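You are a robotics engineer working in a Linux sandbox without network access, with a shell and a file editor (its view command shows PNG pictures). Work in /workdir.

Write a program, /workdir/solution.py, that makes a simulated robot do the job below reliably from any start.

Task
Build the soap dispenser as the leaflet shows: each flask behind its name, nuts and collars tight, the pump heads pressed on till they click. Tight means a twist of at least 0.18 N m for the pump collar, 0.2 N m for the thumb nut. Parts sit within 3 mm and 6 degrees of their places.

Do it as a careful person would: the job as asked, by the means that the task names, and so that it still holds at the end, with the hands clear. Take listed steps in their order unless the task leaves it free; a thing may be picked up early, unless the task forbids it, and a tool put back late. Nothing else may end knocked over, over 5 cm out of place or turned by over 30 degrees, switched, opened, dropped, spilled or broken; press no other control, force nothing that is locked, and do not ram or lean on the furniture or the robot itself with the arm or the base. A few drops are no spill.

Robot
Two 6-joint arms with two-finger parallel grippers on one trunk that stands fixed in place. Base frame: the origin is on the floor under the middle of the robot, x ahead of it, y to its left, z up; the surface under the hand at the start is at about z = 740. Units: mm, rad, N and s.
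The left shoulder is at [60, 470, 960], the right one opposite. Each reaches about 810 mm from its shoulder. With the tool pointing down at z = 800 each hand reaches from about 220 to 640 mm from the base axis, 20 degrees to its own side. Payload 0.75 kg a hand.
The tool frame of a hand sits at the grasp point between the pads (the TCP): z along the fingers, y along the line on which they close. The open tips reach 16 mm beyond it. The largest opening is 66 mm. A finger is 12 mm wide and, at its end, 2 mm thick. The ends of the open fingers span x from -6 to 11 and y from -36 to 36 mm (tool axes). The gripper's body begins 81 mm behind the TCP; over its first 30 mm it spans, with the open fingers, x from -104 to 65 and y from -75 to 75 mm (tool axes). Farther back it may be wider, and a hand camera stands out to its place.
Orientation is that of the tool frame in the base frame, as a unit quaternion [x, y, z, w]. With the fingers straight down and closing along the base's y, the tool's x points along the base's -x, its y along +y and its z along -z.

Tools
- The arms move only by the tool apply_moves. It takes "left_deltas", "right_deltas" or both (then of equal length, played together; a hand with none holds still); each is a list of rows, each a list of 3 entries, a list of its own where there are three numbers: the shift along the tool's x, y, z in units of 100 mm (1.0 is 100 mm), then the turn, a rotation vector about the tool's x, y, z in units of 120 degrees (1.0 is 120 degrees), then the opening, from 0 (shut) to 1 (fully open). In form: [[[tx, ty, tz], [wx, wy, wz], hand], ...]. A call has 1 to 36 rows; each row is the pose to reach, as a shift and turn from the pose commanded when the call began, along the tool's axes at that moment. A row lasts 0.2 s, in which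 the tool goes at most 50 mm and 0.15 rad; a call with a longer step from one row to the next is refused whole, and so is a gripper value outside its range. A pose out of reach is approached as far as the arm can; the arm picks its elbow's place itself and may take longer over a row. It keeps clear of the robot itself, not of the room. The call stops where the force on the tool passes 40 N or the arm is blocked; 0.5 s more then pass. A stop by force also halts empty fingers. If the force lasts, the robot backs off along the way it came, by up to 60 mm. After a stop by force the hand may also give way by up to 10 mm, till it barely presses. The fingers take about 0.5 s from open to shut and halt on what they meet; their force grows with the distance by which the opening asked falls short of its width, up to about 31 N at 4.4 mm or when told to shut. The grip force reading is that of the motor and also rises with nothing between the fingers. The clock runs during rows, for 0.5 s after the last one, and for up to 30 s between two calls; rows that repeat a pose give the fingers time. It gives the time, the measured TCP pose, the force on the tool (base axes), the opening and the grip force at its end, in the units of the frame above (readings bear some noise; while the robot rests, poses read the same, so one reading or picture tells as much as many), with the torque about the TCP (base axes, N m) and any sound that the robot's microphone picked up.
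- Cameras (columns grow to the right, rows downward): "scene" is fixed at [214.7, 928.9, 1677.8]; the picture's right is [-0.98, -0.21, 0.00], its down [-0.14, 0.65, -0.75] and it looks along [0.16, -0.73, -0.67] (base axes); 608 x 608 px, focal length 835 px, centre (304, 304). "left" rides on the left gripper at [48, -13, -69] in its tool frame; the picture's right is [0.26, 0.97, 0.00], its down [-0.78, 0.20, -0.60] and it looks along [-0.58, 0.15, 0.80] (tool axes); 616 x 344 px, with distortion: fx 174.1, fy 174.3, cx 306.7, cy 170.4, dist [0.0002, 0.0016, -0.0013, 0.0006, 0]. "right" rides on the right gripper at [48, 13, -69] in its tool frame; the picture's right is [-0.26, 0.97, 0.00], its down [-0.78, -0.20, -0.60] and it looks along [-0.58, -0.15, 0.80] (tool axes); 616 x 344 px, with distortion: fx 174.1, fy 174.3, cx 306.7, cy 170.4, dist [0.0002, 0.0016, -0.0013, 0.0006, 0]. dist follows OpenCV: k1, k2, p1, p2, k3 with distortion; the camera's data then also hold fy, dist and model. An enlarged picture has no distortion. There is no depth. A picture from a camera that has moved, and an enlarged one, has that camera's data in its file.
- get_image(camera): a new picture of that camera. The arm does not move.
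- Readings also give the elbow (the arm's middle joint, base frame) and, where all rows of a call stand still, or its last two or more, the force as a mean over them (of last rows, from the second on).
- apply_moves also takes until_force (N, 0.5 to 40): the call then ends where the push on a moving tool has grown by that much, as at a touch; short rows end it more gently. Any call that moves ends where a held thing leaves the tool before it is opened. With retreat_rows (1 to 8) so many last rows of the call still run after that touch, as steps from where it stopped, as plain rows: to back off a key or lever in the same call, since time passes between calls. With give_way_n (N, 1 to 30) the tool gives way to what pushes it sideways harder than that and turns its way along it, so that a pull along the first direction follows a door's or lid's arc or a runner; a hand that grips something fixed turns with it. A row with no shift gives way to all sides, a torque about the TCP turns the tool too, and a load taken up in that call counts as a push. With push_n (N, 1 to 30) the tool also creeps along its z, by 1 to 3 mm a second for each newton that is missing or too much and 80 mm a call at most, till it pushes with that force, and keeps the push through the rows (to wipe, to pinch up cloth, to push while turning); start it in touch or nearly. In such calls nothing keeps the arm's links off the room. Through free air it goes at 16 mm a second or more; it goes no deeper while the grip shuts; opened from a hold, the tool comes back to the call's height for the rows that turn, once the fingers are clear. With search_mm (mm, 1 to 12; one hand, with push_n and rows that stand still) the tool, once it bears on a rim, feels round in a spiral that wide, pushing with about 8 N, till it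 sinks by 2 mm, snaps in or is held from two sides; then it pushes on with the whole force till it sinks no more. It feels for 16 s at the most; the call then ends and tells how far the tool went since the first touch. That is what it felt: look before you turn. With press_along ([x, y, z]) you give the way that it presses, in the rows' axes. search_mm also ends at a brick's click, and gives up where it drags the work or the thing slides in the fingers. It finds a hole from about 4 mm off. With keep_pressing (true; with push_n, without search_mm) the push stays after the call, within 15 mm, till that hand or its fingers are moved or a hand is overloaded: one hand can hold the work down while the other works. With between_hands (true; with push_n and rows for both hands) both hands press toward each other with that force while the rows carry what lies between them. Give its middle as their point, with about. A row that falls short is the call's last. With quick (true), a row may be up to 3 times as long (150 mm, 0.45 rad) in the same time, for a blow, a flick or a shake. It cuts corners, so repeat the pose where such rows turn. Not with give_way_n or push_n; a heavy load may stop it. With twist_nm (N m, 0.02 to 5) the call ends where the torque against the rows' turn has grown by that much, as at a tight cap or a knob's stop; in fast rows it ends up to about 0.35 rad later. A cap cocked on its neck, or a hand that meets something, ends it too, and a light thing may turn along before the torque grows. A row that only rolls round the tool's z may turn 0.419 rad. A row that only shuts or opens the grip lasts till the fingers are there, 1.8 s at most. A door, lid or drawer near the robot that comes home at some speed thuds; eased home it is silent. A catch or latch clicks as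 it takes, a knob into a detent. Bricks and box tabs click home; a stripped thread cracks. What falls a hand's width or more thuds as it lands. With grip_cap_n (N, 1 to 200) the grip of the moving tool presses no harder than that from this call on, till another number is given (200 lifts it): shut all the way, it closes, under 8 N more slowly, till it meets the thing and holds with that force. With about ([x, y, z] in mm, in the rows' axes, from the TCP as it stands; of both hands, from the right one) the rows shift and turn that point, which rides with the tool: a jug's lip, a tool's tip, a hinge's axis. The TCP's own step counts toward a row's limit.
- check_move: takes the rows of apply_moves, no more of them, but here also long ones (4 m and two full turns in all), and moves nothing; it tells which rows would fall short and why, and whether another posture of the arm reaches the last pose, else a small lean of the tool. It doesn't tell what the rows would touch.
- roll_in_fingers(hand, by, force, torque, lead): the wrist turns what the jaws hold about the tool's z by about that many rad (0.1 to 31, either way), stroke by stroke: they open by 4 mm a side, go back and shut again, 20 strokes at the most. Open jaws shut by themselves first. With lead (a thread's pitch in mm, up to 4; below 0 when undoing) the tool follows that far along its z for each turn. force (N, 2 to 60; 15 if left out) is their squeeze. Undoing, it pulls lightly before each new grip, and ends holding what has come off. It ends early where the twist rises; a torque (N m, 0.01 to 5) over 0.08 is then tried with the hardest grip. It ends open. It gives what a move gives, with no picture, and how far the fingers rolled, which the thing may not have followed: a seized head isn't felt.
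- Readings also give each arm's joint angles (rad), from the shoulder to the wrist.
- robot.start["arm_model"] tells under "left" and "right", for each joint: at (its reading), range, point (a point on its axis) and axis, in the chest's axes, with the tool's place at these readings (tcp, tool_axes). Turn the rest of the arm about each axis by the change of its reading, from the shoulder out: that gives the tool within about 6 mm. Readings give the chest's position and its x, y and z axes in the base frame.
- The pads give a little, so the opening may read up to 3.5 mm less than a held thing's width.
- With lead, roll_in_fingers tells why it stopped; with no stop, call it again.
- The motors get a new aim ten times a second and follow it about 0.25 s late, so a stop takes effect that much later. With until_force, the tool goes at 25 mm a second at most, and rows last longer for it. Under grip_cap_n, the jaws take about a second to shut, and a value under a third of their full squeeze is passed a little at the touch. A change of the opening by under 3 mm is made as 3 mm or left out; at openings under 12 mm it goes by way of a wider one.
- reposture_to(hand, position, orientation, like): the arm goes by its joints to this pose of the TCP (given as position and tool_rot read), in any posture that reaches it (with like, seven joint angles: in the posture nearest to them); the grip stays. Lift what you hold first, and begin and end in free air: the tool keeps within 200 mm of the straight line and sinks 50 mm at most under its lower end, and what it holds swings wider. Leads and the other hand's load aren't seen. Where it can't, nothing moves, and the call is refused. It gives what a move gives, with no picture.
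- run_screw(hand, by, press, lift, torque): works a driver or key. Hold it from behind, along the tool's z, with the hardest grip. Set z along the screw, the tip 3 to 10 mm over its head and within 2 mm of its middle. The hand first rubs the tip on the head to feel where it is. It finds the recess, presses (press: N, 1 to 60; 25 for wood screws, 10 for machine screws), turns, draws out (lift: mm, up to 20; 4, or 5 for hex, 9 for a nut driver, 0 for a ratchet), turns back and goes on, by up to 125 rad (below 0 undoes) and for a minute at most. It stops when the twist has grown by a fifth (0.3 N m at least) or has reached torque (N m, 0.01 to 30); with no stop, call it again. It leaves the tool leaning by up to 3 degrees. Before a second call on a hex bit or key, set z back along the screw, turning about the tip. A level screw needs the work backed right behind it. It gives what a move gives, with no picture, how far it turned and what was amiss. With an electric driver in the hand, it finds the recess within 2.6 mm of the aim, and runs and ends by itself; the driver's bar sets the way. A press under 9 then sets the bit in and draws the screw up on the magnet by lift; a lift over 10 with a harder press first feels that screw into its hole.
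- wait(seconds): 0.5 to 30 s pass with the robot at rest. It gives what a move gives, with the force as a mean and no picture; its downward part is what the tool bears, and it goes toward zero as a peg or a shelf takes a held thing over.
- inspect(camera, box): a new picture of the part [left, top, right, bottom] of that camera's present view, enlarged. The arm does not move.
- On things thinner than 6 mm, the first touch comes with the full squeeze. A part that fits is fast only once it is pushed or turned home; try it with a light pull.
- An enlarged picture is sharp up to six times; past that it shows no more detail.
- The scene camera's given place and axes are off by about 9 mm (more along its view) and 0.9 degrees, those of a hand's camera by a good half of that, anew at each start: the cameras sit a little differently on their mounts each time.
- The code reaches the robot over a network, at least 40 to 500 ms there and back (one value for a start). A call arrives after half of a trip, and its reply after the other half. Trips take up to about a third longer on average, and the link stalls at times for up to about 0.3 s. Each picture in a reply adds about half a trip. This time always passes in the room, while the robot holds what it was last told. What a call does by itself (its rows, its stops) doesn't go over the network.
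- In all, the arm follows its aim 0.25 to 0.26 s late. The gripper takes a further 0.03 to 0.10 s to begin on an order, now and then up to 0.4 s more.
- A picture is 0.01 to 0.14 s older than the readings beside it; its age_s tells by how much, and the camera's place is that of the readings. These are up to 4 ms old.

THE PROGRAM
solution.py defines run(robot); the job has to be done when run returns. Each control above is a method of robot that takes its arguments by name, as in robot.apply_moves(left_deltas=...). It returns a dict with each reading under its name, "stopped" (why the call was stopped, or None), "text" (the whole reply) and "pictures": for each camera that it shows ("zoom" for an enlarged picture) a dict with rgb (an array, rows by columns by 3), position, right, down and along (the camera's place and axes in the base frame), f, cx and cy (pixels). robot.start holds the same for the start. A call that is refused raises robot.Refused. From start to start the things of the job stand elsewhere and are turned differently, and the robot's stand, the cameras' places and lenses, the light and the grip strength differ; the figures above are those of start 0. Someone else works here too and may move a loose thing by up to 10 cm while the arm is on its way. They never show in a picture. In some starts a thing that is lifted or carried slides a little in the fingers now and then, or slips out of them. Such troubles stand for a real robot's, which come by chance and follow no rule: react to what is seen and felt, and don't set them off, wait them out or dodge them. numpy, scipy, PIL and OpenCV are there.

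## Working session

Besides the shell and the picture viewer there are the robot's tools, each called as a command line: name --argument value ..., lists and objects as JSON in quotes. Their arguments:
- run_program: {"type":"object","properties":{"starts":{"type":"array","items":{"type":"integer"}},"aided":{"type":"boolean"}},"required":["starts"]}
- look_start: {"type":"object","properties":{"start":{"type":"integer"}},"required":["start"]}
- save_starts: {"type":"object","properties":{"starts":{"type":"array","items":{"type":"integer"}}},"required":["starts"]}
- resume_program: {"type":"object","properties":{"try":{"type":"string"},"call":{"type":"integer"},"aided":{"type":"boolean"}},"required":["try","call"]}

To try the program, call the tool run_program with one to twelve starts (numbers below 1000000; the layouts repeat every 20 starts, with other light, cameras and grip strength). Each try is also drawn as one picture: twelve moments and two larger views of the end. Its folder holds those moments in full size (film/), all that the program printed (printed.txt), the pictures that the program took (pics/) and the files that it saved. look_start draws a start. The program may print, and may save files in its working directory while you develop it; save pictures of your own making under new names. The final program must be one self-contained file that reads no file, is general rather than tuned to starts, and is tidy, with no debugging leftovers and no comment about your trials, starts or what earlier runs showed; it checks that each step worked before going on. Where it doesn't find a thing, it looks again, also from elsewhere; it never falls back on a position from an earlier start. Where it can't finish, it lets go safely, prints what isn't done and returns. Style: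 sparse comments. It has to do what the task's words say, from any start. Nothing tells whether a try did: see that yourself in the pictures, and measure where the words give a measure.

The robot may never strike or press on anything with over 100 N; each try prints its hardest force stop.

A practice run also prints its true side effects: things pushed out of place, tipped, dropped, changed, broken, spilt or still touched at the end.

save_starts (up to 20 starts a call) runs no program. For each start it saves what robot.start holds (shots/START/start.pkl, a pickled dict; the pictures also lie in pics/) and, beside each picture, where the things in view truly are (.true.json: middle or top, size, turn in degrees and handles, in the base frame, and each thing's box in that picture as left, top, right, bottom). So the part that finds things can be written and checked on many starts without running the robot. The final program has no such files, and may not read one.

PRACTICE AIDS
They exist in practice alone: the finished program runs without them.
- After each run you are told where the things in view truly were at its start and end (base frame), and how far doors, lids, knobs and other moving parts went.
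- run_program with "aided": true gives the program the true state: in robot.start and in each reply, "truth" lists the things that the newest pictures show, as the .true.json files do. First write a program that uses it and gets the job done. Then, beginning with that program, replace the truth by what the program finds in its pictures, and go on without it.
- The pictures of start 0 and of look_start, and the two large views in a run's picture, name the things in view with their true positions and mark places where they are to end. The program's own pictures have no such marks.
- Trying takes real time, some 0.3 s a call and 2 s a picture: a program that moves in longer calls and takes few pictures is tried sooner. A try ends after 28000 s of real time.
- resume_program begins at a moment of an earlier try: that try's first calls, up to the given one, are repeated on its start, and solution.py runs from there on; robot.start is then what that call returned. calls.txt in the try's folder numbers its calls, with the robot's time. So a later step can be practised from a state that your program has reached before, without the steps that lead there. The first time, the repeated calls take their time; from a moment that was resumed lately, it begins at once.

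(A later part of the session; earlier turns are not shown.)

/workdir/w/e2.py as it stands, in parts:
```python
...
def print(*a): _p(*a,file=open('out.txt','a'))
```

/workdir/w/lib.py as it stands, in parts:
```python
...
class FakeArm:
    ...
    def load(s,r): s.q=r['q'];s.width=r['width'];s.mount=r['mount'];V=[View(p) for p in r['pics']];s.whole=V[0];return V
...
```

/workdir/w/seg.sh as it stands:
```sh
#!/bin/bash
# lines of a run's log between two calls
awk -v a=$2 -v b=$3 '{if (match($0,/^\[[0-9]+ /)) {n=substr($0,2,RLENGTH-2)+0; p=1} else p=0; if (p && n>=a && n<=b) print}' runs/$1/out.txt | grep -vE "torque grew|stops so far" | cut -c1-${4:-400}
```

```bash
cd /workdir && cat > w/bias2.py <<'EOF'
import glob,sys,numpy as np
np.set_printoptions(precision=1,suppress=True,linewidth=220)
run=sys.argv[1];R={};E=dict(head=10.4,collar=11,nut=7.1,yoke=18,flask=30,insert=25)
for f in sorted(glob.glob('runs/%s_*/out.txt'%run)):
    for l in open(f):
        if 'reach_for' in l and 'cost' in l: direct='direct True' in l
        if 'pose err' in l: az=np.radians(float(l.split()[-1]))
        if ' feel ' in l and direct and ' True ' in l and l.split()[3] in E:
            k=l.split()[3];e=np.array([[float(x) for x in s.lstrip('w').split()] for s in l.split(' rot')[0].split('|')[1:]])
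            e=np.c_[e[:,0]*np.cos(az)+e[:,1]*np.sin(az),-e[:,0]*np.sin(az)+e[:,1]*np.cos(az),e[:,2]]
            i=np.flatnonzero(e[:,2]<E[k]-2.5)[0];j=np.flatnonzero(e[:,2]<e[-1,2]+1.5)[0]
            R.setdefault(k,[]).append(np.r_[e[i],e[j],e[-1]])
for k,v in R.items(): v=np.array(v);print(k,len(v),'engage|bottom|end mean',v.mean(0),'sd',v.std(0))
EOF
python3 w/bias2.py 018; grep -h "sits -> .* \(insert\|collar\|head\)" runs/018_start4[047]/out.txt runs/018_start51/out.txt | awk '{print $6,$7,$8,$12}' | tr '\n' ';'; echo; grep -h "press ->" runs/018_*/out.txt | awk '{print $5,$6,$7,$8,$11,"F",$15}' | tr '\n' ';'; for s in 40 41 42 43 44 47 49 50 51; do echo; echo -n "$s "; grep -E "sits -> .* head|press ->" runs/018_start$s/out.txt | awk '{if ($3=="press") printf "P "; else printf "%s(%s %s %s) ", substr($5,1,1),$7,$8,$12}'; done
```

```text
flask 36 engage|bottom|end mean [-0.2 -0.  25.7  0.2 -0.1  0.3  2.5 -0.1 -0.3] sd [0.9 0.6 1.  0.7 0.5 0.6 0.8 0.6 0.4]
yoke 11 engage|bottom|end mean [-0.   0.2 13.2  0.3 -0.1  2.6  0.8  0.3  2.2] sd [0.7 0.7 1.7 0.5 0.5 1.  0.4 0.6 0.9]
nut 24 engage|bottom|end mean [ 0.2 -0.3  2.4  0.1 -0.1  0.4  0.4 -0.1 -0.1] sd [0.7 0.4 1.4 0.6 0.3 0.7 0.6 0.3 0.6]
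insert 32 engage|bottom|end mean [ 0.3 -0.3 19.7 -0.  -0.1 -0.1  1.6 -0.  -0.3] sd [0.4 0.7 1.8 0.8 0.9 1.4 0.7 0.8 1.3]
collar 32 engage|bottom|end mean [-0.3 -0.3  7.1 -0.  -0.2  0.4  1.2 -0.3  0.1] sd [0.5 0.9 1.2 0.9 0.6 0.8 0.7 0.5 0.8]
head 29 engage|bottom|end mean [-0.1 -0.3  5.8 -0.  -0.3  0.7  1.4 -0.2  0.1] sd [0.6 0.9 2.3 0.6 1.  0.9 0.6 0.8 1. ]
insert -0.1 0.9 0.0;insert -0.3 0.6 -0.0;insert -0.1 -0.2 0.0;collar -0.1 -1.0 -0.0;collar -1.4 0.2 0.0;collar 0.7 -0.3 -0.0;collar 0.4 -0.0 -0.0;collar 0.0 0.7 -0.0;collar 1.7 0.8 -0.0;collar -1.3 -0.8 0.0;head 1.5 -1.5 0.2;head -0.9 -2.3 0.6;head -0.4 0.0 0.7;head 1.1 -0.1 -0.6;insert -0.9 0.2 0.0;insert 0.6 1.1 0.0;insert -1.2 0.5 0.0;collar -0.3 0.1 -0.0;collar -0.7 -0.6 0.0;collar 0.4 0.3 0.0;collar 0.5 0.1 -0.0;collar -0.9 0.9 -0.0;collar -0.2 0.7 0.0;collar 0.7 0.8 0.0;head -0.2 -1.0 -0.4;head -0.0 -0.0 0.7;head 0.9 0.9 -1.3;head 0.4 -1.4 0.6;head 0.3 0.4 2.2;insert -0.2 1.0 0.0;insert -0.1 0.1 -0.0;insert 1.1 0.7 0.0;insert -0.3 -0.1 0.0;collar -0.4 -3.6 -0.0;collar -0.0 0.6 0.0;collar 0.0 -0.1 0.0;collar 0.9 1.8 0.0;collar -0.5 0.1 0.0;collar 0.5 0.2 0.0;collar -0.1 -0.3 -0.0;collar -0.8 0.7 -0.0;head -0.5 -2.2 -4.5;head 0.5 -1.1 0.2;head -1.9 1.5 0.4;head -0.2 -0.8 1.2;head -0.8 -0.2 -1.2;head 1.7 -0.6 -0.6;insert 0.3 -0.8 -0.0;insert 1.2 0.6 0.0;insert 0.7 0.3 0.0;collar -0.4 -0.4 -0.0;collar -1.2 0.3 -0.0;collar 0.3 -1.7 0.0;collar 1.3 0.6 0.0;collar -0.3 0.7 -0.0;collar 0.4 1.0 0.0;collar -1.0 -2.0 -0.0;head 0.1 -1.1 -0.3;head -1.8 -0.1 -2.9;head -0.1 -1.1 1.0;head 2.3 0.0 -3.1;head 1.1 0.8 -0.8;
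True 0.9 -0.8 896.7 -0.2 F 0.6;True 1.4 59.4 897.6 -0.1 F 2.7;True 1.0 -59.5 896.7 1.0 F 1.1;True 2.2 -2.1 898.2 -0.2 F 1.7;True 3.2 58.8 898.0 -0.0 F 2.5;True 2.8 -61.3 899.2 -0.2 F 2.0;True 1.6 -0.1 899.0 -0.3 F -0.9;True 0.6 60.1 897.9 -0.9 F 1.7;True -0.2 -60.8 897.6 0.5 F 0.8;True 3.5 -2.2 897.7 -0.3 F 0.2;True 4.3 59.8 896.6 1.0 F 0.8;True 0.3 -0.9 897.8 0.1 F 2.5;True 1.0 58.5 897.6 0.2 F 1.8;True 1.3 -59.0 896.9 -0.4 F 1.6;True 1.2 -3.0 897.4 -0.6 F 3.5;False 3.2 1.7 894.2 0.2 F -1.2;True 2.6 -0.6 896.0 -0.0 F 1.3;True 2.5 -1.6 897.3 -0.5 F 3.5;True 2.3 58.1 896.3 -0.2 F 1.7;True 1.5 -60.2 897.5 0.3 F 2.0;True 3.2 -2.3 896.6 -0.2 F 2.7;True 2.3 58.4 897.0 0.3 F 0.1;True 0.4 -61.0 897.8 -0.7 F 0.7;True 2.2 -1.4 898.1 0.6 F -0.7;True 2.8 58.8 897.9 -0.2 F 1.1;True 2.7 -60.0 897.7 -0.2 F 1.4;True 0.6 -0.8 897.7 -0.1 F 0.5;True 1.9 58.6 896.7 0.1 F 3.0;True 1.4 -61.0 897.8 -0.5 F 3.8;
40 P T(1.5 -1.5 0.2) T(-0.9 -2.3 0.6) P T(-0.4 0.0 0.7) P T(1.1 -0.1 -0.6) 
41 P T(-0.6 -0.2 0.7) T(-0.6 2.3 -0.6) P T(-0.1 -1.0 -3.1) T(0.2 -1.4 0.1) F(-0.5 4.1 -1.2) P T(0.3 0.9 1.0) 
42 T(1.4 1.6 2.9) P T(-0.7 1.7 0.4) F(5.0 4.3 -0.9) P T(-0.1 0.2 -0.1) P T(0.1 1.9 1.3) 
43 F(-3.5 -0.0 -0.1) P T(0.6 -1.1 -2.7) T(1.4 0.2 3.2) T(1.9 -1.9 -0.6) P T(0.5 0.3 0.4) F(4.0 -3.4 0.3) F(lost  ) 
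44 T(-0.2 -1.0 -0.4) P T(-0.0 -0.0 0.7) T(0.9 0.9 -1.3) P T(0.4 -1.4 0.6) P T(0.3 0.4 2.2) 
47 T(-0.5 -2.2 -4.5) P T(0.5 -1.1 0.2) T(-1.9 1.5 0.4) P T(-0.2 -0.8 1.2) T(-0.8 -0.2 -1.2) P T(1.7 -0.6 -0.6) 
49 P T(1.8 -2.4 1.0) T(-0.9 0.4 4.4) P T(0.9 -1.1 2.3) P T(0.8 -0.6 -1.1) 
50 P T(0.5 2.1 1.8) F(-6.0 -0.8 0.0) P T(0.2 -1.7 0.3) P T(-0.8 -0.8 2.2) 
51 P T(0.1 -1.1 -0.3) T(-1.8 -0.1 -2.9) P T(-0.1 -1.1 1.0) P T(2.3 0.0 -3.1) T(1.1 0.8 -0.8) 
```

```bash
cd /workdir && Z='s/ [0-9]+s\]//; s/-0\.0 /0 /g; s/ 0\.0 / 0 /g'; w/seg.sh 018_start46 1418 1512 140 | sed -E "$Z" | grep -v "sight.*True"; for n in 1418 1419 1420 1421 1422 1423 1424 1425 1426; do grep -A8 "^#$n " runs/018_start46/calls.log | grep -E "left_pos|left_ft|left_grip" | tr '\n' ' '; echo; done; python3 - <<'EOF'
import glob
for f in sorted(glob.glob('runs/018_*/out.txt')):
    o=[]
    for l in open(f):
        if 'feel head' in l: n=int(l.split()[0][1:])
        if 'heard: snap' in l: o.append(int(l.split()[0][1:])-n)
    print(f[14:16],o,end='; ')
import json,numpy as np
print()
for s in range(20):
    d=json.load(open(f'shots/{s}/pics/000_scene.true.json'))
    if s==0: print(type(d),[ (t.get('name'),) for t in (d if isinstance(d,list) else d['things'])])
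EOF
```

```text
[1418   feel head True |0.5 -1.9 21.8|0.4 -0.1 16.5|0.2 0 15.2|0.4 -0.2 14.7|0.7 -0.5 14.6|-0.2 0.3 11.1|-0.3 0.6 9.9|-0.1 0.6 9.9
[1422    TEXT heard: snap
[1423 press -> True 1.2 -3.0 897.4 -1.2 -1.4 -0.6 F -3.0 3.0 3.5 T [0.31, 0.21, 0.1]
[1428   match head 0.85/210 3.2 -4.4 -1.7 0.1 0.1 0.7 @ -0.9 0.2 898.6
[1428   match head 0.84/210 -0.9 -0.6 -3.5 1.3 1.4 1.5 @ 3.8 -3.8 900.0
[1431   sight left False 0.68/568 0 0.0 0 | 0 0 -0.0
[1431   match head 0.29/81 -0.5 -2.5 0.1 0 0 7.7 @ -0.9 0.2 898.6
[1431   match head 0.93/248 0.7 -1.6 -2.0 1.1 1.1 1.6 @ 3.8 -3.8 900.0
[1431 sits -> False head 5.4 -5.5 -0.6 0.2 -0.5 1.0
[1431 reach_for head left cost 0.4 direct True tilt 37 az -29 at 4.5 -5.3 898.0
[1434   match head 0.89/250 -2.4 1.2 -0.1 0.1 0.2 0.6 @ 4.5 -5.3 898.0
[1437   sight left False 0.56/204 0 0.0 0 | 0 0 0.0
[1437   match head 0.83/216 0.1 0.9 -1.1 0.1 0 -0.5 @ 2.0 -4.2 897.9
[1441 reach_for -> None -0.4 0.2 0.0
[1442 take -> None width 23.4
[1445   match head 0.88/216 -0.5 0.2 0.8 -0.1 -5.8 0.5 @ -6.8 0.9 899.8
[1448   match head 0.87/214 -0.2 0 0.5 -0.6 -4.4 -0.9 @ -4.3 2.2 898.3
[1450   pose err -2.1 1.8 -0.7 -0.2 -1.3 0 az -31
[1454   feel head True |-0.6 1.9 -1.5|0.9 1.5 -2.5|1.1 1.4 -2.4|1.7 1.2 -2.4 rot -0.4 -1.7 -0.1
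[1462 press -> False 3.2 1.7 894.2 0.2 -1.5 0.2 F -6.2 6.3 -1.2 T [-0.19, 0.04, 0.02]
[1467   sight left False 0.60/308 0 0.0 0 | 0 0 0.0
[1467   match head 0.90/239 3.3 0.7 -2.7 0 0.1 1.5 @ -0.9 0.2 898.6
[1470   sight left False 0.71/532 0 0.0 0 | 0 0.0 -0.0
[1470   match head 0.89/244 3.9 0.3 -1.3 0 0.1 1.4 @ -0.9 0.2 898.6
[1470 sits -> False head 3.9 0.3 -1.3 0 0.1 1.4
[1470 reach_for head left cost 0.4 direct True tilt 37 az -29 at 3.0 0.5 897.3
[1473   sight left False 0.53/150 0 0.0 0 | 0 0 -0.0
[1473   match head 0.90/247 -0.4 0.6 -0.2 0 0.1 0.4 @ 3.0 0.5 897.3
[1476   sight left False 0.56/213 0 0.0 0 | 0 0 0.0
[1476   match head 0.87/232 0.7 -0.1 -0.4 0 0.1 -0.3 @ 2.6 1.1 897.1
[1480 reach_for -> None 0.2 -0.1 0.9
[1481 take -> None width 23.4
[1482    TEXT heard: pop
[1484   match head 0.85/213 0.3 0.2 1.1 -0.3 -9.0 -0.1 @ 2.4 -0.9 936.7
[1487   sight left False 0.61/284 0 0.0 0 | 0 0 -0.0
[1487   match head 0.86/210 0 0 0 -0.2 -0.2 0.1 @ 2.9 -0.5 928.7
[1487   pose err 3.9 -0.7 30.2 0.2 -1.0 -0.1 az -30
[1498   feel head True |3.2 -1.0 20.8|2.2 0.3 12.3|1.4 0.9 7.0|1.6 0.5 5.8|0.9 0.6 4.4|0.7 0.5 1.1|0.0 0.6 -0.8|0.5 0.5 -1.3|1.3 0.1 
[1501    TEXT heard: snap
[1502 press -> True 2.6 -0.6 896.0 0.6 -1.2 0 F 0.1 -1.8 1.3 T [0.01, 0.21, -0.05]
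[1507   sight left False 0.58/243 0 0.0 0 | 0 0 0.0
[1507   match head 0.74/198 2.0 -0.1 -2.6 0 0.1 -0.1 @ -0.9 0.2 898.6
[1507   match head 0.82/223 -3.6 1.0 -3.2 -0.9 1.7 -2.8 @ 5.2 -1.2 897.9
[1507 sits -> True head 2.6 -0.3 0 0.0 0 -2.7
[1507 reach_for head left cost 0.4 direct True tilt 37 az -33 at 1.6 -0.2 898.6
[1510   match head 0.86/237 0.4 0.1 -2.6 0.1 0.1 3.2 @ 1.6 -0.2 898.6
left_position: [496.7, 5.1, 927.8] left_ft_force: [5.3, -7.9, 6.6] left_grip_width: 23.4 
left_position: [497.7, 4.1, 927.7] left_ft_force: [-6.5, 6.0, 7.5] left_grip_width: 23.4 
left_position: [498.3, 4.0, 926.3] left_ft_force: [1.1, -2.8, 14.4] left_grip_width: 23.4 
left_position: [498.2, 3.8, 926.1] left_ft_force: [-0.3, -1.6, 19.5] left_grip_width: 23.4 
left_position: [498.0, 4.1, 925.8] left_ft_force: [-2.6, 1.2, 22.2] left_grip_width: 23.4 
left_position: [498.0, 3.8, 926.1] left_ft_force: [-3.0, 3.0, 3.5] left_grip_width: 23.4 
left_position: [498.9, 3.4, 926.3] left_ft_force: [-8.7, 8.9, -0.4] left_grip_width: 23.5 
left_position: [500.3, 2.6, 928.7] left_ft_force: [-6.5, 7.6, -1.0] left_grip_width: 36.5 
left_position: [502.9, 0.8, 960.1] left_ft_force: [-0.1, -0.9, -3.5] left_grip_width: 36.5 
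40 [3, 3, 3]; 41 [3, 2, 3]; 42 [2, 2, 3]; 43 [2, 3]; 44 [4, 3, 2]; 45 []; 46 [4, 3]; 47 [4, 3, 4]; 48 []; 49 [3, 2, 3]; 50 [2, 3, 2]; 51 [3, 4, 3]; 
<class 'dict'> [('shampoo flask',), ('pump insert',), ('body wash flask',), ('pump insert',), ('lotion flask',), ('pump insert',), ('locking yoke',), ('drip tray',), ('pump collar',), ('pump head',), ('pump collar',), ('pump head',), ('pump collar',), ('pump head',), ('thumb nut',), ('thumb nut',)]
```

```bash
cd /workdir && wc -l src/*.py w/*.py
```

```text
   219 src/10_geom.py
   172 src/20_parts.py
   149 src/30_vision.py
   244 src/40_arm.py
   198 src/50_scene.py
   131 src/60_plan.py
   315 src/70_work.py
   150 src/80_job.py
    14 src/90_run.py
   115 w/ba.py
    40 w/baf.py
     4 w/baset.py
    19 w/bias.py
    13 w/bias2.py
     7 w/build.py
    38 w/dev.py
   117 w/dv.py
    27 w/e1.py
    25 w/e2.py
    18 w/e3.py
    32 w/e4.py
    68 w/e5.py
    11 w/fe.py
    16 w/kin0.py
    32 w/kin1.py
    22 w/kin2.py
    16 w/kin3.py
    45 w/lib.py
    30 w/loc0.py
    54 w/mock.py
    14 w/mont.py
    37 w/mot0.py
    59 w/mot1.py
    76 w/pshapes.py
     7 w/t1.py
    26 w/t10.py
    16 w/t11.py
    27 w/t12.py
    31 w/t13.py
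    20 w/t14.py
    14 w/t15.py
     8 w/t2.py
    17 w/t3.py
    10 w/t4.py
    15 w/t5.py
     6 w/t6.py
    19 w/t7.py
    21 w/t8.py
     8 w/t9.py
  2772 total
```

```bash
cd /workdir && cat src/10_geom.py src/20_parts.py
```

```text
"""Builds the soap dispenser. Lengths are in mm, angles in rad.

Poses are in the board's frame unless said otherwise: its origin lies on the floor under the middle
pocket, x points from the tray to the flasks, y to the left and z up.
"""
import cv2
import numpy as np
from scipy.spatial import ConvexHull
from scipy.spatial.transform import Rotation

rad, deg, norm, inv = np.radians, np.degrees, np.linalg.norm, np.linalg.inv
UP = np.array([0.0, 0.0, 1.0])


class Trouble(Exception):
    """A step did not work."""


# Poses

def rot(v):
    return Rotation.from_rotvec(v).as_matrix()


def rotvec(R):
    return Rotation.from_matrix(R).as_rotvec()


def rot_y(a):
    c, s = np.cos(a), np.sin(a)
    return np.array([[c, 0, s], [0, 1, 0], [-s, 0, c]])


def rot_z(a):
    c, s = np.cos(a), np.sin(a)
    return np.array([[c, -s, 0], [s, c, 0], [0, 0, 1]])


def pose(p=(0, 0, 0), R=np.eye(3)):
    T = np.eye(4)
    T[:3, :3], T[:3, 3] = R, p
    return T


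def upright(x, y, z, yaw=0.0):
    x, y, z, yaw = np.broadcast_arrays(x, y, z, yaw)
    return twist(np.stack([x, y, z, 0 * yaw, 0 * yaw, yaw], -1))


def raised(T, dz):
    return pose(dz * UP) @ T


def apply(T, P):
    if T.ndim > 2:
        return P @ T[:, :3, :3].transpose(0, 2, 1) + T[:, None, :3, 3]
    return np.asarray(P, float) @ T[:3, :3].T + T[:3, 3]


def twist(x):
    x = np.array(x, float)
    T = np.tile(np.eye(4), x.shape[:-1] + (1, 1))
    T[..., :3, :3], T[..., :3, 3] = rot(x[..., 3:]), x[..., :3]
    return T


def untwist(T):
    return np.r_[T[:3, 3], rotvec(T[:3, :3])]


def about(point, motion):
    return pose(point) @ motion @ pose(-np.asarray(point, float))


def blend(A, B, s):
    turn = rot(s * rotvec(B[:3, :3] @ A[:3, :3].T))
    return pose(A[:3, 3] + s * (B[:3, 3] - A[:3, 3]), turn @ A[:3, :3])


def yaw_of(T):
    return np.arctan2(T[1, 0] - T[0, 1], T[0, 0] + T[1, 1])


def azimuth_of(H):
    return np.arctan2(-H[0, 1], H[1, 1])


def lean_of(T):
    return np.arccos(np.clip(T[2, 2], -1, 1))


def wrap(a, period=2 * np.pi):
    return (a + period / 2) % period - period / 2


def grid(*axes):
    return np.array(np.meshgrid(*axes, indexing='ij'), float).reshape(len(axes), -1).T


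def span(reach, step):
    return np.arange(-int(reach / step), int(reach / step) + 1) * step


# Shapes

class Shape:
    """A rigid thing: convex solids that hide and collide, and the edges that a camera sees."""

    def __init__(self, step):
        self.step = step
        self.solids, self.marks, self.cones = [], [], []

    def spread(self, length):
        n = max(2, int(length / self.step + 0.37))
        return (np.arange(n) + 0.5) / n

    def line(self, a, b):
        a, b = np.asarray(a, float), np.asarray(b, float)
        s = self.spread(norm(b - a))[:, None]
        self.marks.append((a + s * (b - a), np.tile((b - a) / len(s), (len(s), 1)), np.arange(len(s))))

    def frame(self, x0, x1, y0, y1, z, cut=0.0):
        for x in (x0, x1):
            self.line((x, y0 + cut, z), (x, y1 - cut, z))
        for y in (y0, y1):
            self.line((x0 + cut, y, z), (x1 - cut, y, z))

    def ring(self, r, z, x=0.0, y=0.0):
        a = 2 * np.pi * self.spread(max(2 * np.pi * r, 16 * self.step))
        c, s = r * np.cos(a), r * np.sin(a)
        steps = np.c_[-s, c, 0 * a] * 2 * np.pi / len(a)
        self.marks.append((np.c_[x + c, y + s, z + 0 * a], steps, np.arange(len(a))))

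    def solid(self, corners):
        corners = np.asarray(corners, float)
        planes = np.unique(ConvexHull(corners).equations.round(5), axis=0)
        middle = (corners.min(0) + corners.max(0)) / 2
        self.solids.append((corners, planes, middle, norm(corners - middle, axis=1).max()))

    def block(self, x0, x1, y0, y1, z0, z1):
        self.solid(grid((x0, x1), (y0, y1), (z0, z1)))

    def box(self, x0, x1, y0, y1, z0, z1, solid=True):
        if solid:
            self.block(x0, x1, y0, y1, z0, z1)
        self.frame(x0, x1, y0, y1, z0)
        self.frame(x0, x1, y0, y1, z1)
        if z1 - z0 > 9:
            for x, y in grid((x0, x1), (y0, y1)):
                self.line((x, y, z0), (x, y, z1))

    def cone(self, r0, z0, r1, z1, x=0.0, y=0.0, solid=True, outline=True):
        if outline:
            self.cones.append((r0, z0, r1, z1, x, y, self.spread(z1 - z0)))
        if solid:
            a = np.arange(16) * np.pi / 8
            self.solid(np.vstack([np.c_[x + r * np.cos(a), y + r * np.sin(a), z + 0 * a]
                                  for r, z in ((r0, z0), (r1, z1))]))

    def corners(self):
        return np.vstack([solid[0] for solid in self.solids])

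    def edges(self, eye):
        """Edge points, the step along the edge at each, and each point's number on its edge."""
        marks = list(self.marks)
        for r0, z0, r1, z1, x, y, s in self.cones:
            at_eye = r0 + (r1 - r0) * (eye[2] - z0) / (z1 - z0)
            cos = at_eye / max(np.hypot(eye[0] - x, eye[1] - y), 1e-6)
            for side in (-1, 1) if abs(cos) < 0.95 else ():
                a = np.arctan2(eye[1] - y, eye[0] - x) + side * np.arccos(cos)
                p0 = np.array([x + r0 * np.cos(a), y + r0 * np.sin(a), z0])
                d = np.array([x + r1 * np.cos(a), y + r1 * np.sin(a), z1]) - p0
                marks.append((p0 + s[:, None] * d, np.tile(d / len(s), (len(s), 1)), np.arange(len(s))))
        return [np.concatenate(column) for column in zip(*marks)]

    def hides(self, eye, P, grow):
        hidden = np.zeros(len(P), bool)
        D = P - eye
        length = np.einsum('ij,ij->i', D, D)
        for _, planes, middle, radius in self.solids:
            off = np.clip(D @ (middle - eye) / length, 0, 1)[:, None] * D + eye - middle
            near = np.flatnonzero((np.einsum('ij,ij->i', off, off) < (radius + grow + 1) ** 2) & ~hidden)
            if len(near):
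                slope = D[near] @ planes[:, :3].T
                slope[np.abs(slope) < 1e-9] = 1e-9
                t = (grow - planes[:, 3] - planes[:, :3] @ eye) / slope
                hidden[near] = np.where(slope < 0, t, 0).max(1).clip(0) < np.where(slope > 0, t, 1).min(1).clip(None, 1)
        return hidden

    def skin(self, step):
        """Points spread over the solids' faces."""
        points = []
        for corners, *_ in self.solids:
            for a, b, c in corners[ConvexHull(corners).simplices]:
                n = int(max(norm(b - a), norm(c - a), norm(c - b)) / step * 2) + 2
                uv = grid(*[np.linspace(0, 1, n)] * 2)
                points.append(a + uv[uv.sum(1) < 1.001] @ [b - a, c - a])
        points = np.vstack([self.corners()] + points)
        return points[np.unique(np.round(points / step), axis=0, return_index=True)[1]]


class Group:
    """Several shapes, each with its pose, seen as one."""

    def __init__(self, members):
        self.members = [(shape, T, inv(T)) for shape, T in members]

    def edges(self, eye):
        marks = []
        for shape, T, back in self.members:
            P, D, number = shape.edges(apply(back, eye))
            marks.append((apply(T, P), D @ T[:3, :3].T, number))
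        return [np.concatenate(column) for column in zip(*marks)]

    def hides(self, eye, P, grow):
        hidden = np.zeros(len(P), bool)
        for shape, _, back in self.members:
            hidden[~hidden] = shape.hides(apply(back, eye), apply(back, P[~hidden]), grow)
        return hidden


TABLE_TOP, BOARD_TOP, PLATE_TOP, CRADLE_TOP = 740.0, 752.0, 764.0, 799.3
POST_TOP, STUD_TOP, NECK_TOP, INSERT_SEAT = 854.1, 872.1, 878.0, 778.4
BOARD_NEAR, BOARD_FAR, BOARD_SIDE = -240.3, 77.8, 338.8
POCKETS, STUDS, TRAY_X = (60.0, 0.0, -60.0), (110.1, -110.1), -59.05
FLASKS = ('shampoo flask', 'body wash flask', 'lotion flask')
YOKE_REST = upright(-205.3, 0, 764)
RACK_PLACES = [upright(34.9, y, 753.7) for y in (-190.3, -245.4, -300.4)]


def floor_at(x, y):
    return np.where((x > BOARD_NEAR) & (x < BOARD_FAR) & (np.abs(y) < BOARD_SIDE), BOARD_TOP, TABLE_TOP)


def board_shape():
    s = Shape(4.0)
    s.box(BOARD_NEAR, BOARD_FAR, -BOARD_SIDE, BOARD_SIDE, TABLE_TOP, BOARD_TOP)
    return s


def blocks_shape():
    s = Shape(2.0)
    for y in (-85, 85):
        s.block(-229, -181.5, y - 5, y + 5, BOARD_TOP, PLATE_TOP)
    return s


def base_shape():
    s = Shape(2.0)
    s.box(-89.4, 38.4, -124.1, 124.1, BOARD_TOP, PLATE_TOP)
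    for rail in ((-86.05, -81.3, -49.75, 49.75), (-36.8, -32.2, -49.75, 49.75),
                 (-80.0, -38.2, 86.3, 90.9), (-80.0, -38.2, -90.9, -86.3)):
        s.box(*rail, PLATE_TOP, 768.3)
    s.box(-26.5, 26.5, -89.9, 89.9, PLATE_TOP, CRADLE_TOP, solid=False)
    for m in (-1, 1):
        s.block(m * 23.05, m * 26.5, -89.9, 89.9, PLATE_TOP, CRADLE_TOP)
        s.block(-26.5, 26.5, m * 23.05, m * 36.95, PLATE_TOP, CRADLE_TOP)
        s.block(-26.5, 26.5, m * 83.05, m * 89.9, PLATE_TOP, CRADLE_TOP)
    for y in POCKETS:
        for z in (PLATE_TOP, CRADLE_TOP):
            s.frame(-23.05, 23.05, y - 23.05, y + 23.05, z)
    for y in STUDS:
        s.cone(5.97, PLATE_TOP, 5.97, POST_TOP, 0, y)
        s.cone(2.97, POST_TOP, 2.97, STUD_TOP - 1.2, 0, y)
        for r, z in ((5.97, PLATE_TOP), (5.97, POST_TOP), (2.0, STUD_TOP)):
            s.ring(r, z, 0, y)
    return s


def rack_shape():
    s = Shape(2.0)
    s.box(17.2, 52.7, -330.15, -160.5, 850.8, 855.4)
    for y in (-330.15, -168.0):
        s.box(17.2, 52.7, y, y + 7.5, BOARD_TOP, 850.8)
    return s


def yoke_shape():
    s = Shape(1.5)
    s.box(-20.7, 20.7, -122.8, 122.8, 0, 5)
    for y in POCKETS:
        s.ring(13.3, 5, 0, y)
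    for y in STUDS:
        s.ring(3.9, 5, 0, y)
    return s


def knurled_shape(radius, rim, bore, height, chamfer):
    s = Shape(0.8)
    s.cone(radius, 1, radius, height - chamfer)
    s.cone(rim, 0, rim, height, outline=False)
    for r, z in ((rim, height), (bore, height), (radius, 0.5)):
        s.ring(r, z)
    return s


def head_shape():
    s = Shape(0.8)
    for cone in ((9.3, 0, 9.3, 12.9), (12.44, 12.9, 12.44, 19.8), (12.44, 19.8, 11.04, 22)):
        s.cone(*cone)
    for r, z in ((9.3, 0), (12.44, 12.9), (11.04, 22)):
        s.ring(r, z)
    s.box(-33.35, -10, -3.16, 3.16, 14.5, 20.6)
    return s


def insert_shape():
    s = Shape(1.0)
    for cone in ((2.87, 0, 2.87, 63.4), (2.87, 63.4, 7.87, 70.6), (7.87, 70.6, 7.87, 99.6),
                 (6.95, 101.7, 6.95, 118.9), (3.35, 119.6, 3.35, 130.3)):
        s.cone(*cone)
    s.cone(11.3, 99.6, 11.3, 101.7, outline=False)
    for r, z in ((11.3, 99.6), (11.3, 101.7), (6.95, 101.7), (6.5, 119.6), (2.66, 131)):
        s.ring(r, z)
    return s


def flask_shape():
    s = Shape(1.5)
    s.solid(np.r_[grid((-21.8, 21.8), (-19, 19), (0, 88.5)), grid((-19, 19), (-21.8, 21.8), (0, 88.5))])
    for x, y in grid((-18.8, 18.8), (-18.8, 18.8)):
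        s.cone(3, 3, 3, 85.5, x, y, solid=False)
    s.frame(-21.1, 21.1, -21.1, 21.1, 0.7, 3)
    s.frame(-20.9, 20.9, -20.9, 20.9, 88.5, 3)
    s.cone(12, 92, 12, 114)
    s.ring(11.45, 114)
    s.ring(9.84, 114)
    for side in range(4):
        label = grid([21.82], (-17.6, 17.6), (44.5, 78.8))[[0, 1, 3, 2]] @ rot_z(side * np.pi / 2)
        for k in range(4):
            s.line(label[k], label[k - 1])
    return s


def tray_shape():
    s = Shape(1.5)
    s.block(-20.6, 20.6, -84.7, 84.7, 1.1, 17.3)
    for z in (1.1, 17.3):
        s.frame(-20.6, 20.6, -84.7, 84.7, z, 3)
    for x, y in grid((-17.6, 17.6), (-81.7, 81.7)):
        s.cone(3, 2, 3, 15.4, x, y, solid=False)
    return s


def finger_shape(side):
    """The shut finger on one side, in the hand's frame: the tool's, but centred on the tips."""
    def inner(x, z):
        return np.array([x, side * 0.1 * (16 - z), z])

    def outer(x, y, z):
        return np.array([x, side * y, z])

    s = Shape(0.8)
    front, back, tip = inner(5.74, 16), inner(-4.3, 16), outer(5.74, 1.68, 16)
    heel, knuckle, palm, window = inner(-28.6, -52), outer(16.24, 24.9, -37), inner(16.5, -39), inner(-0.5, -1.7)
    s.solid([front, back, tip, heel, knuckle, palm, outer(-4.3, 1.68, 16), outer(-28.6, 24.9, -52),
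             inner(10, -60), outer(10, 26, -60)])
    root = (17, -39), (22, -50), (22, -58), (16, -68), (16, -85), (-25, -85), (-28, -55)
    s.solid([inner(x, z) for x, z in root] + [outer(x, 27, z) for x, z in root])
    for a, b, part in ((front, back, 1), (back, heel, 0.92), (tip, knuckle, 0.9), (front, palm, 0.9),
                       (window, inner(-18.6, -52), 1), (window, inner(6.04, -35), 1)):
        s.line(a, a + part * (b - a))
    return s


def palm_shape():
    s = Shape(1.0)
    s.block(-28, 26, -76, 76, -104, -80)
    s.block(-32, 26, -26, 26, -215, -104)
    s.block(-107, -32, -24, 24, -135, -92)
    s.solid([(x, y, z) for x, z in ((38, -75), (52, -63), (64, -78), (52, -90), (24, -92)) for y in (-23, 23)])
    return s


BOARD, BLOCKS, BASE, RACK = board_shape(), blocks_shape(), base_shape(), rack_shape()
SHAPES = {'tray': tray_shape(), 'flask': flask_shape(), 'yoke': yoke_shape(), 'head': head_shape(),
          'insert': insert_shape(), 'nut': knurled_shape(13.17, 12.68, 3.23, 13, 1),
          'collar': knurled_shape(16.7, 15.86, 7.46, 16, 2)}
LEAFLET_SKIN = grid(np.arange(125, 240, 3), span(300, 3), [1010])
FIXED_SKIN = np.vstack([BASE.skin(3.0), RACK.skin(3.0), BLOCKS.skin(3.0), LEAFLET_SKIN])
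FINGERS = {side: finger_shape(side) for side in (-1, 1)}
FINGER_SKINS = {side: finger.skin(3.5) for side, finger in FINGERS.items()}
PALM_SKIN = palm_shape().skin(8.0)


def fingers(width):
    return Group([(finger, pose((0, side * width / 2, 0))) for side, finger in FINGERS.items()])


def hand_skin(width):
    return np.vstack([skin + (0, side * width / 2, 0) for side, skin in FINGER_SKINS.items()] + [PALM_SKIN])
```

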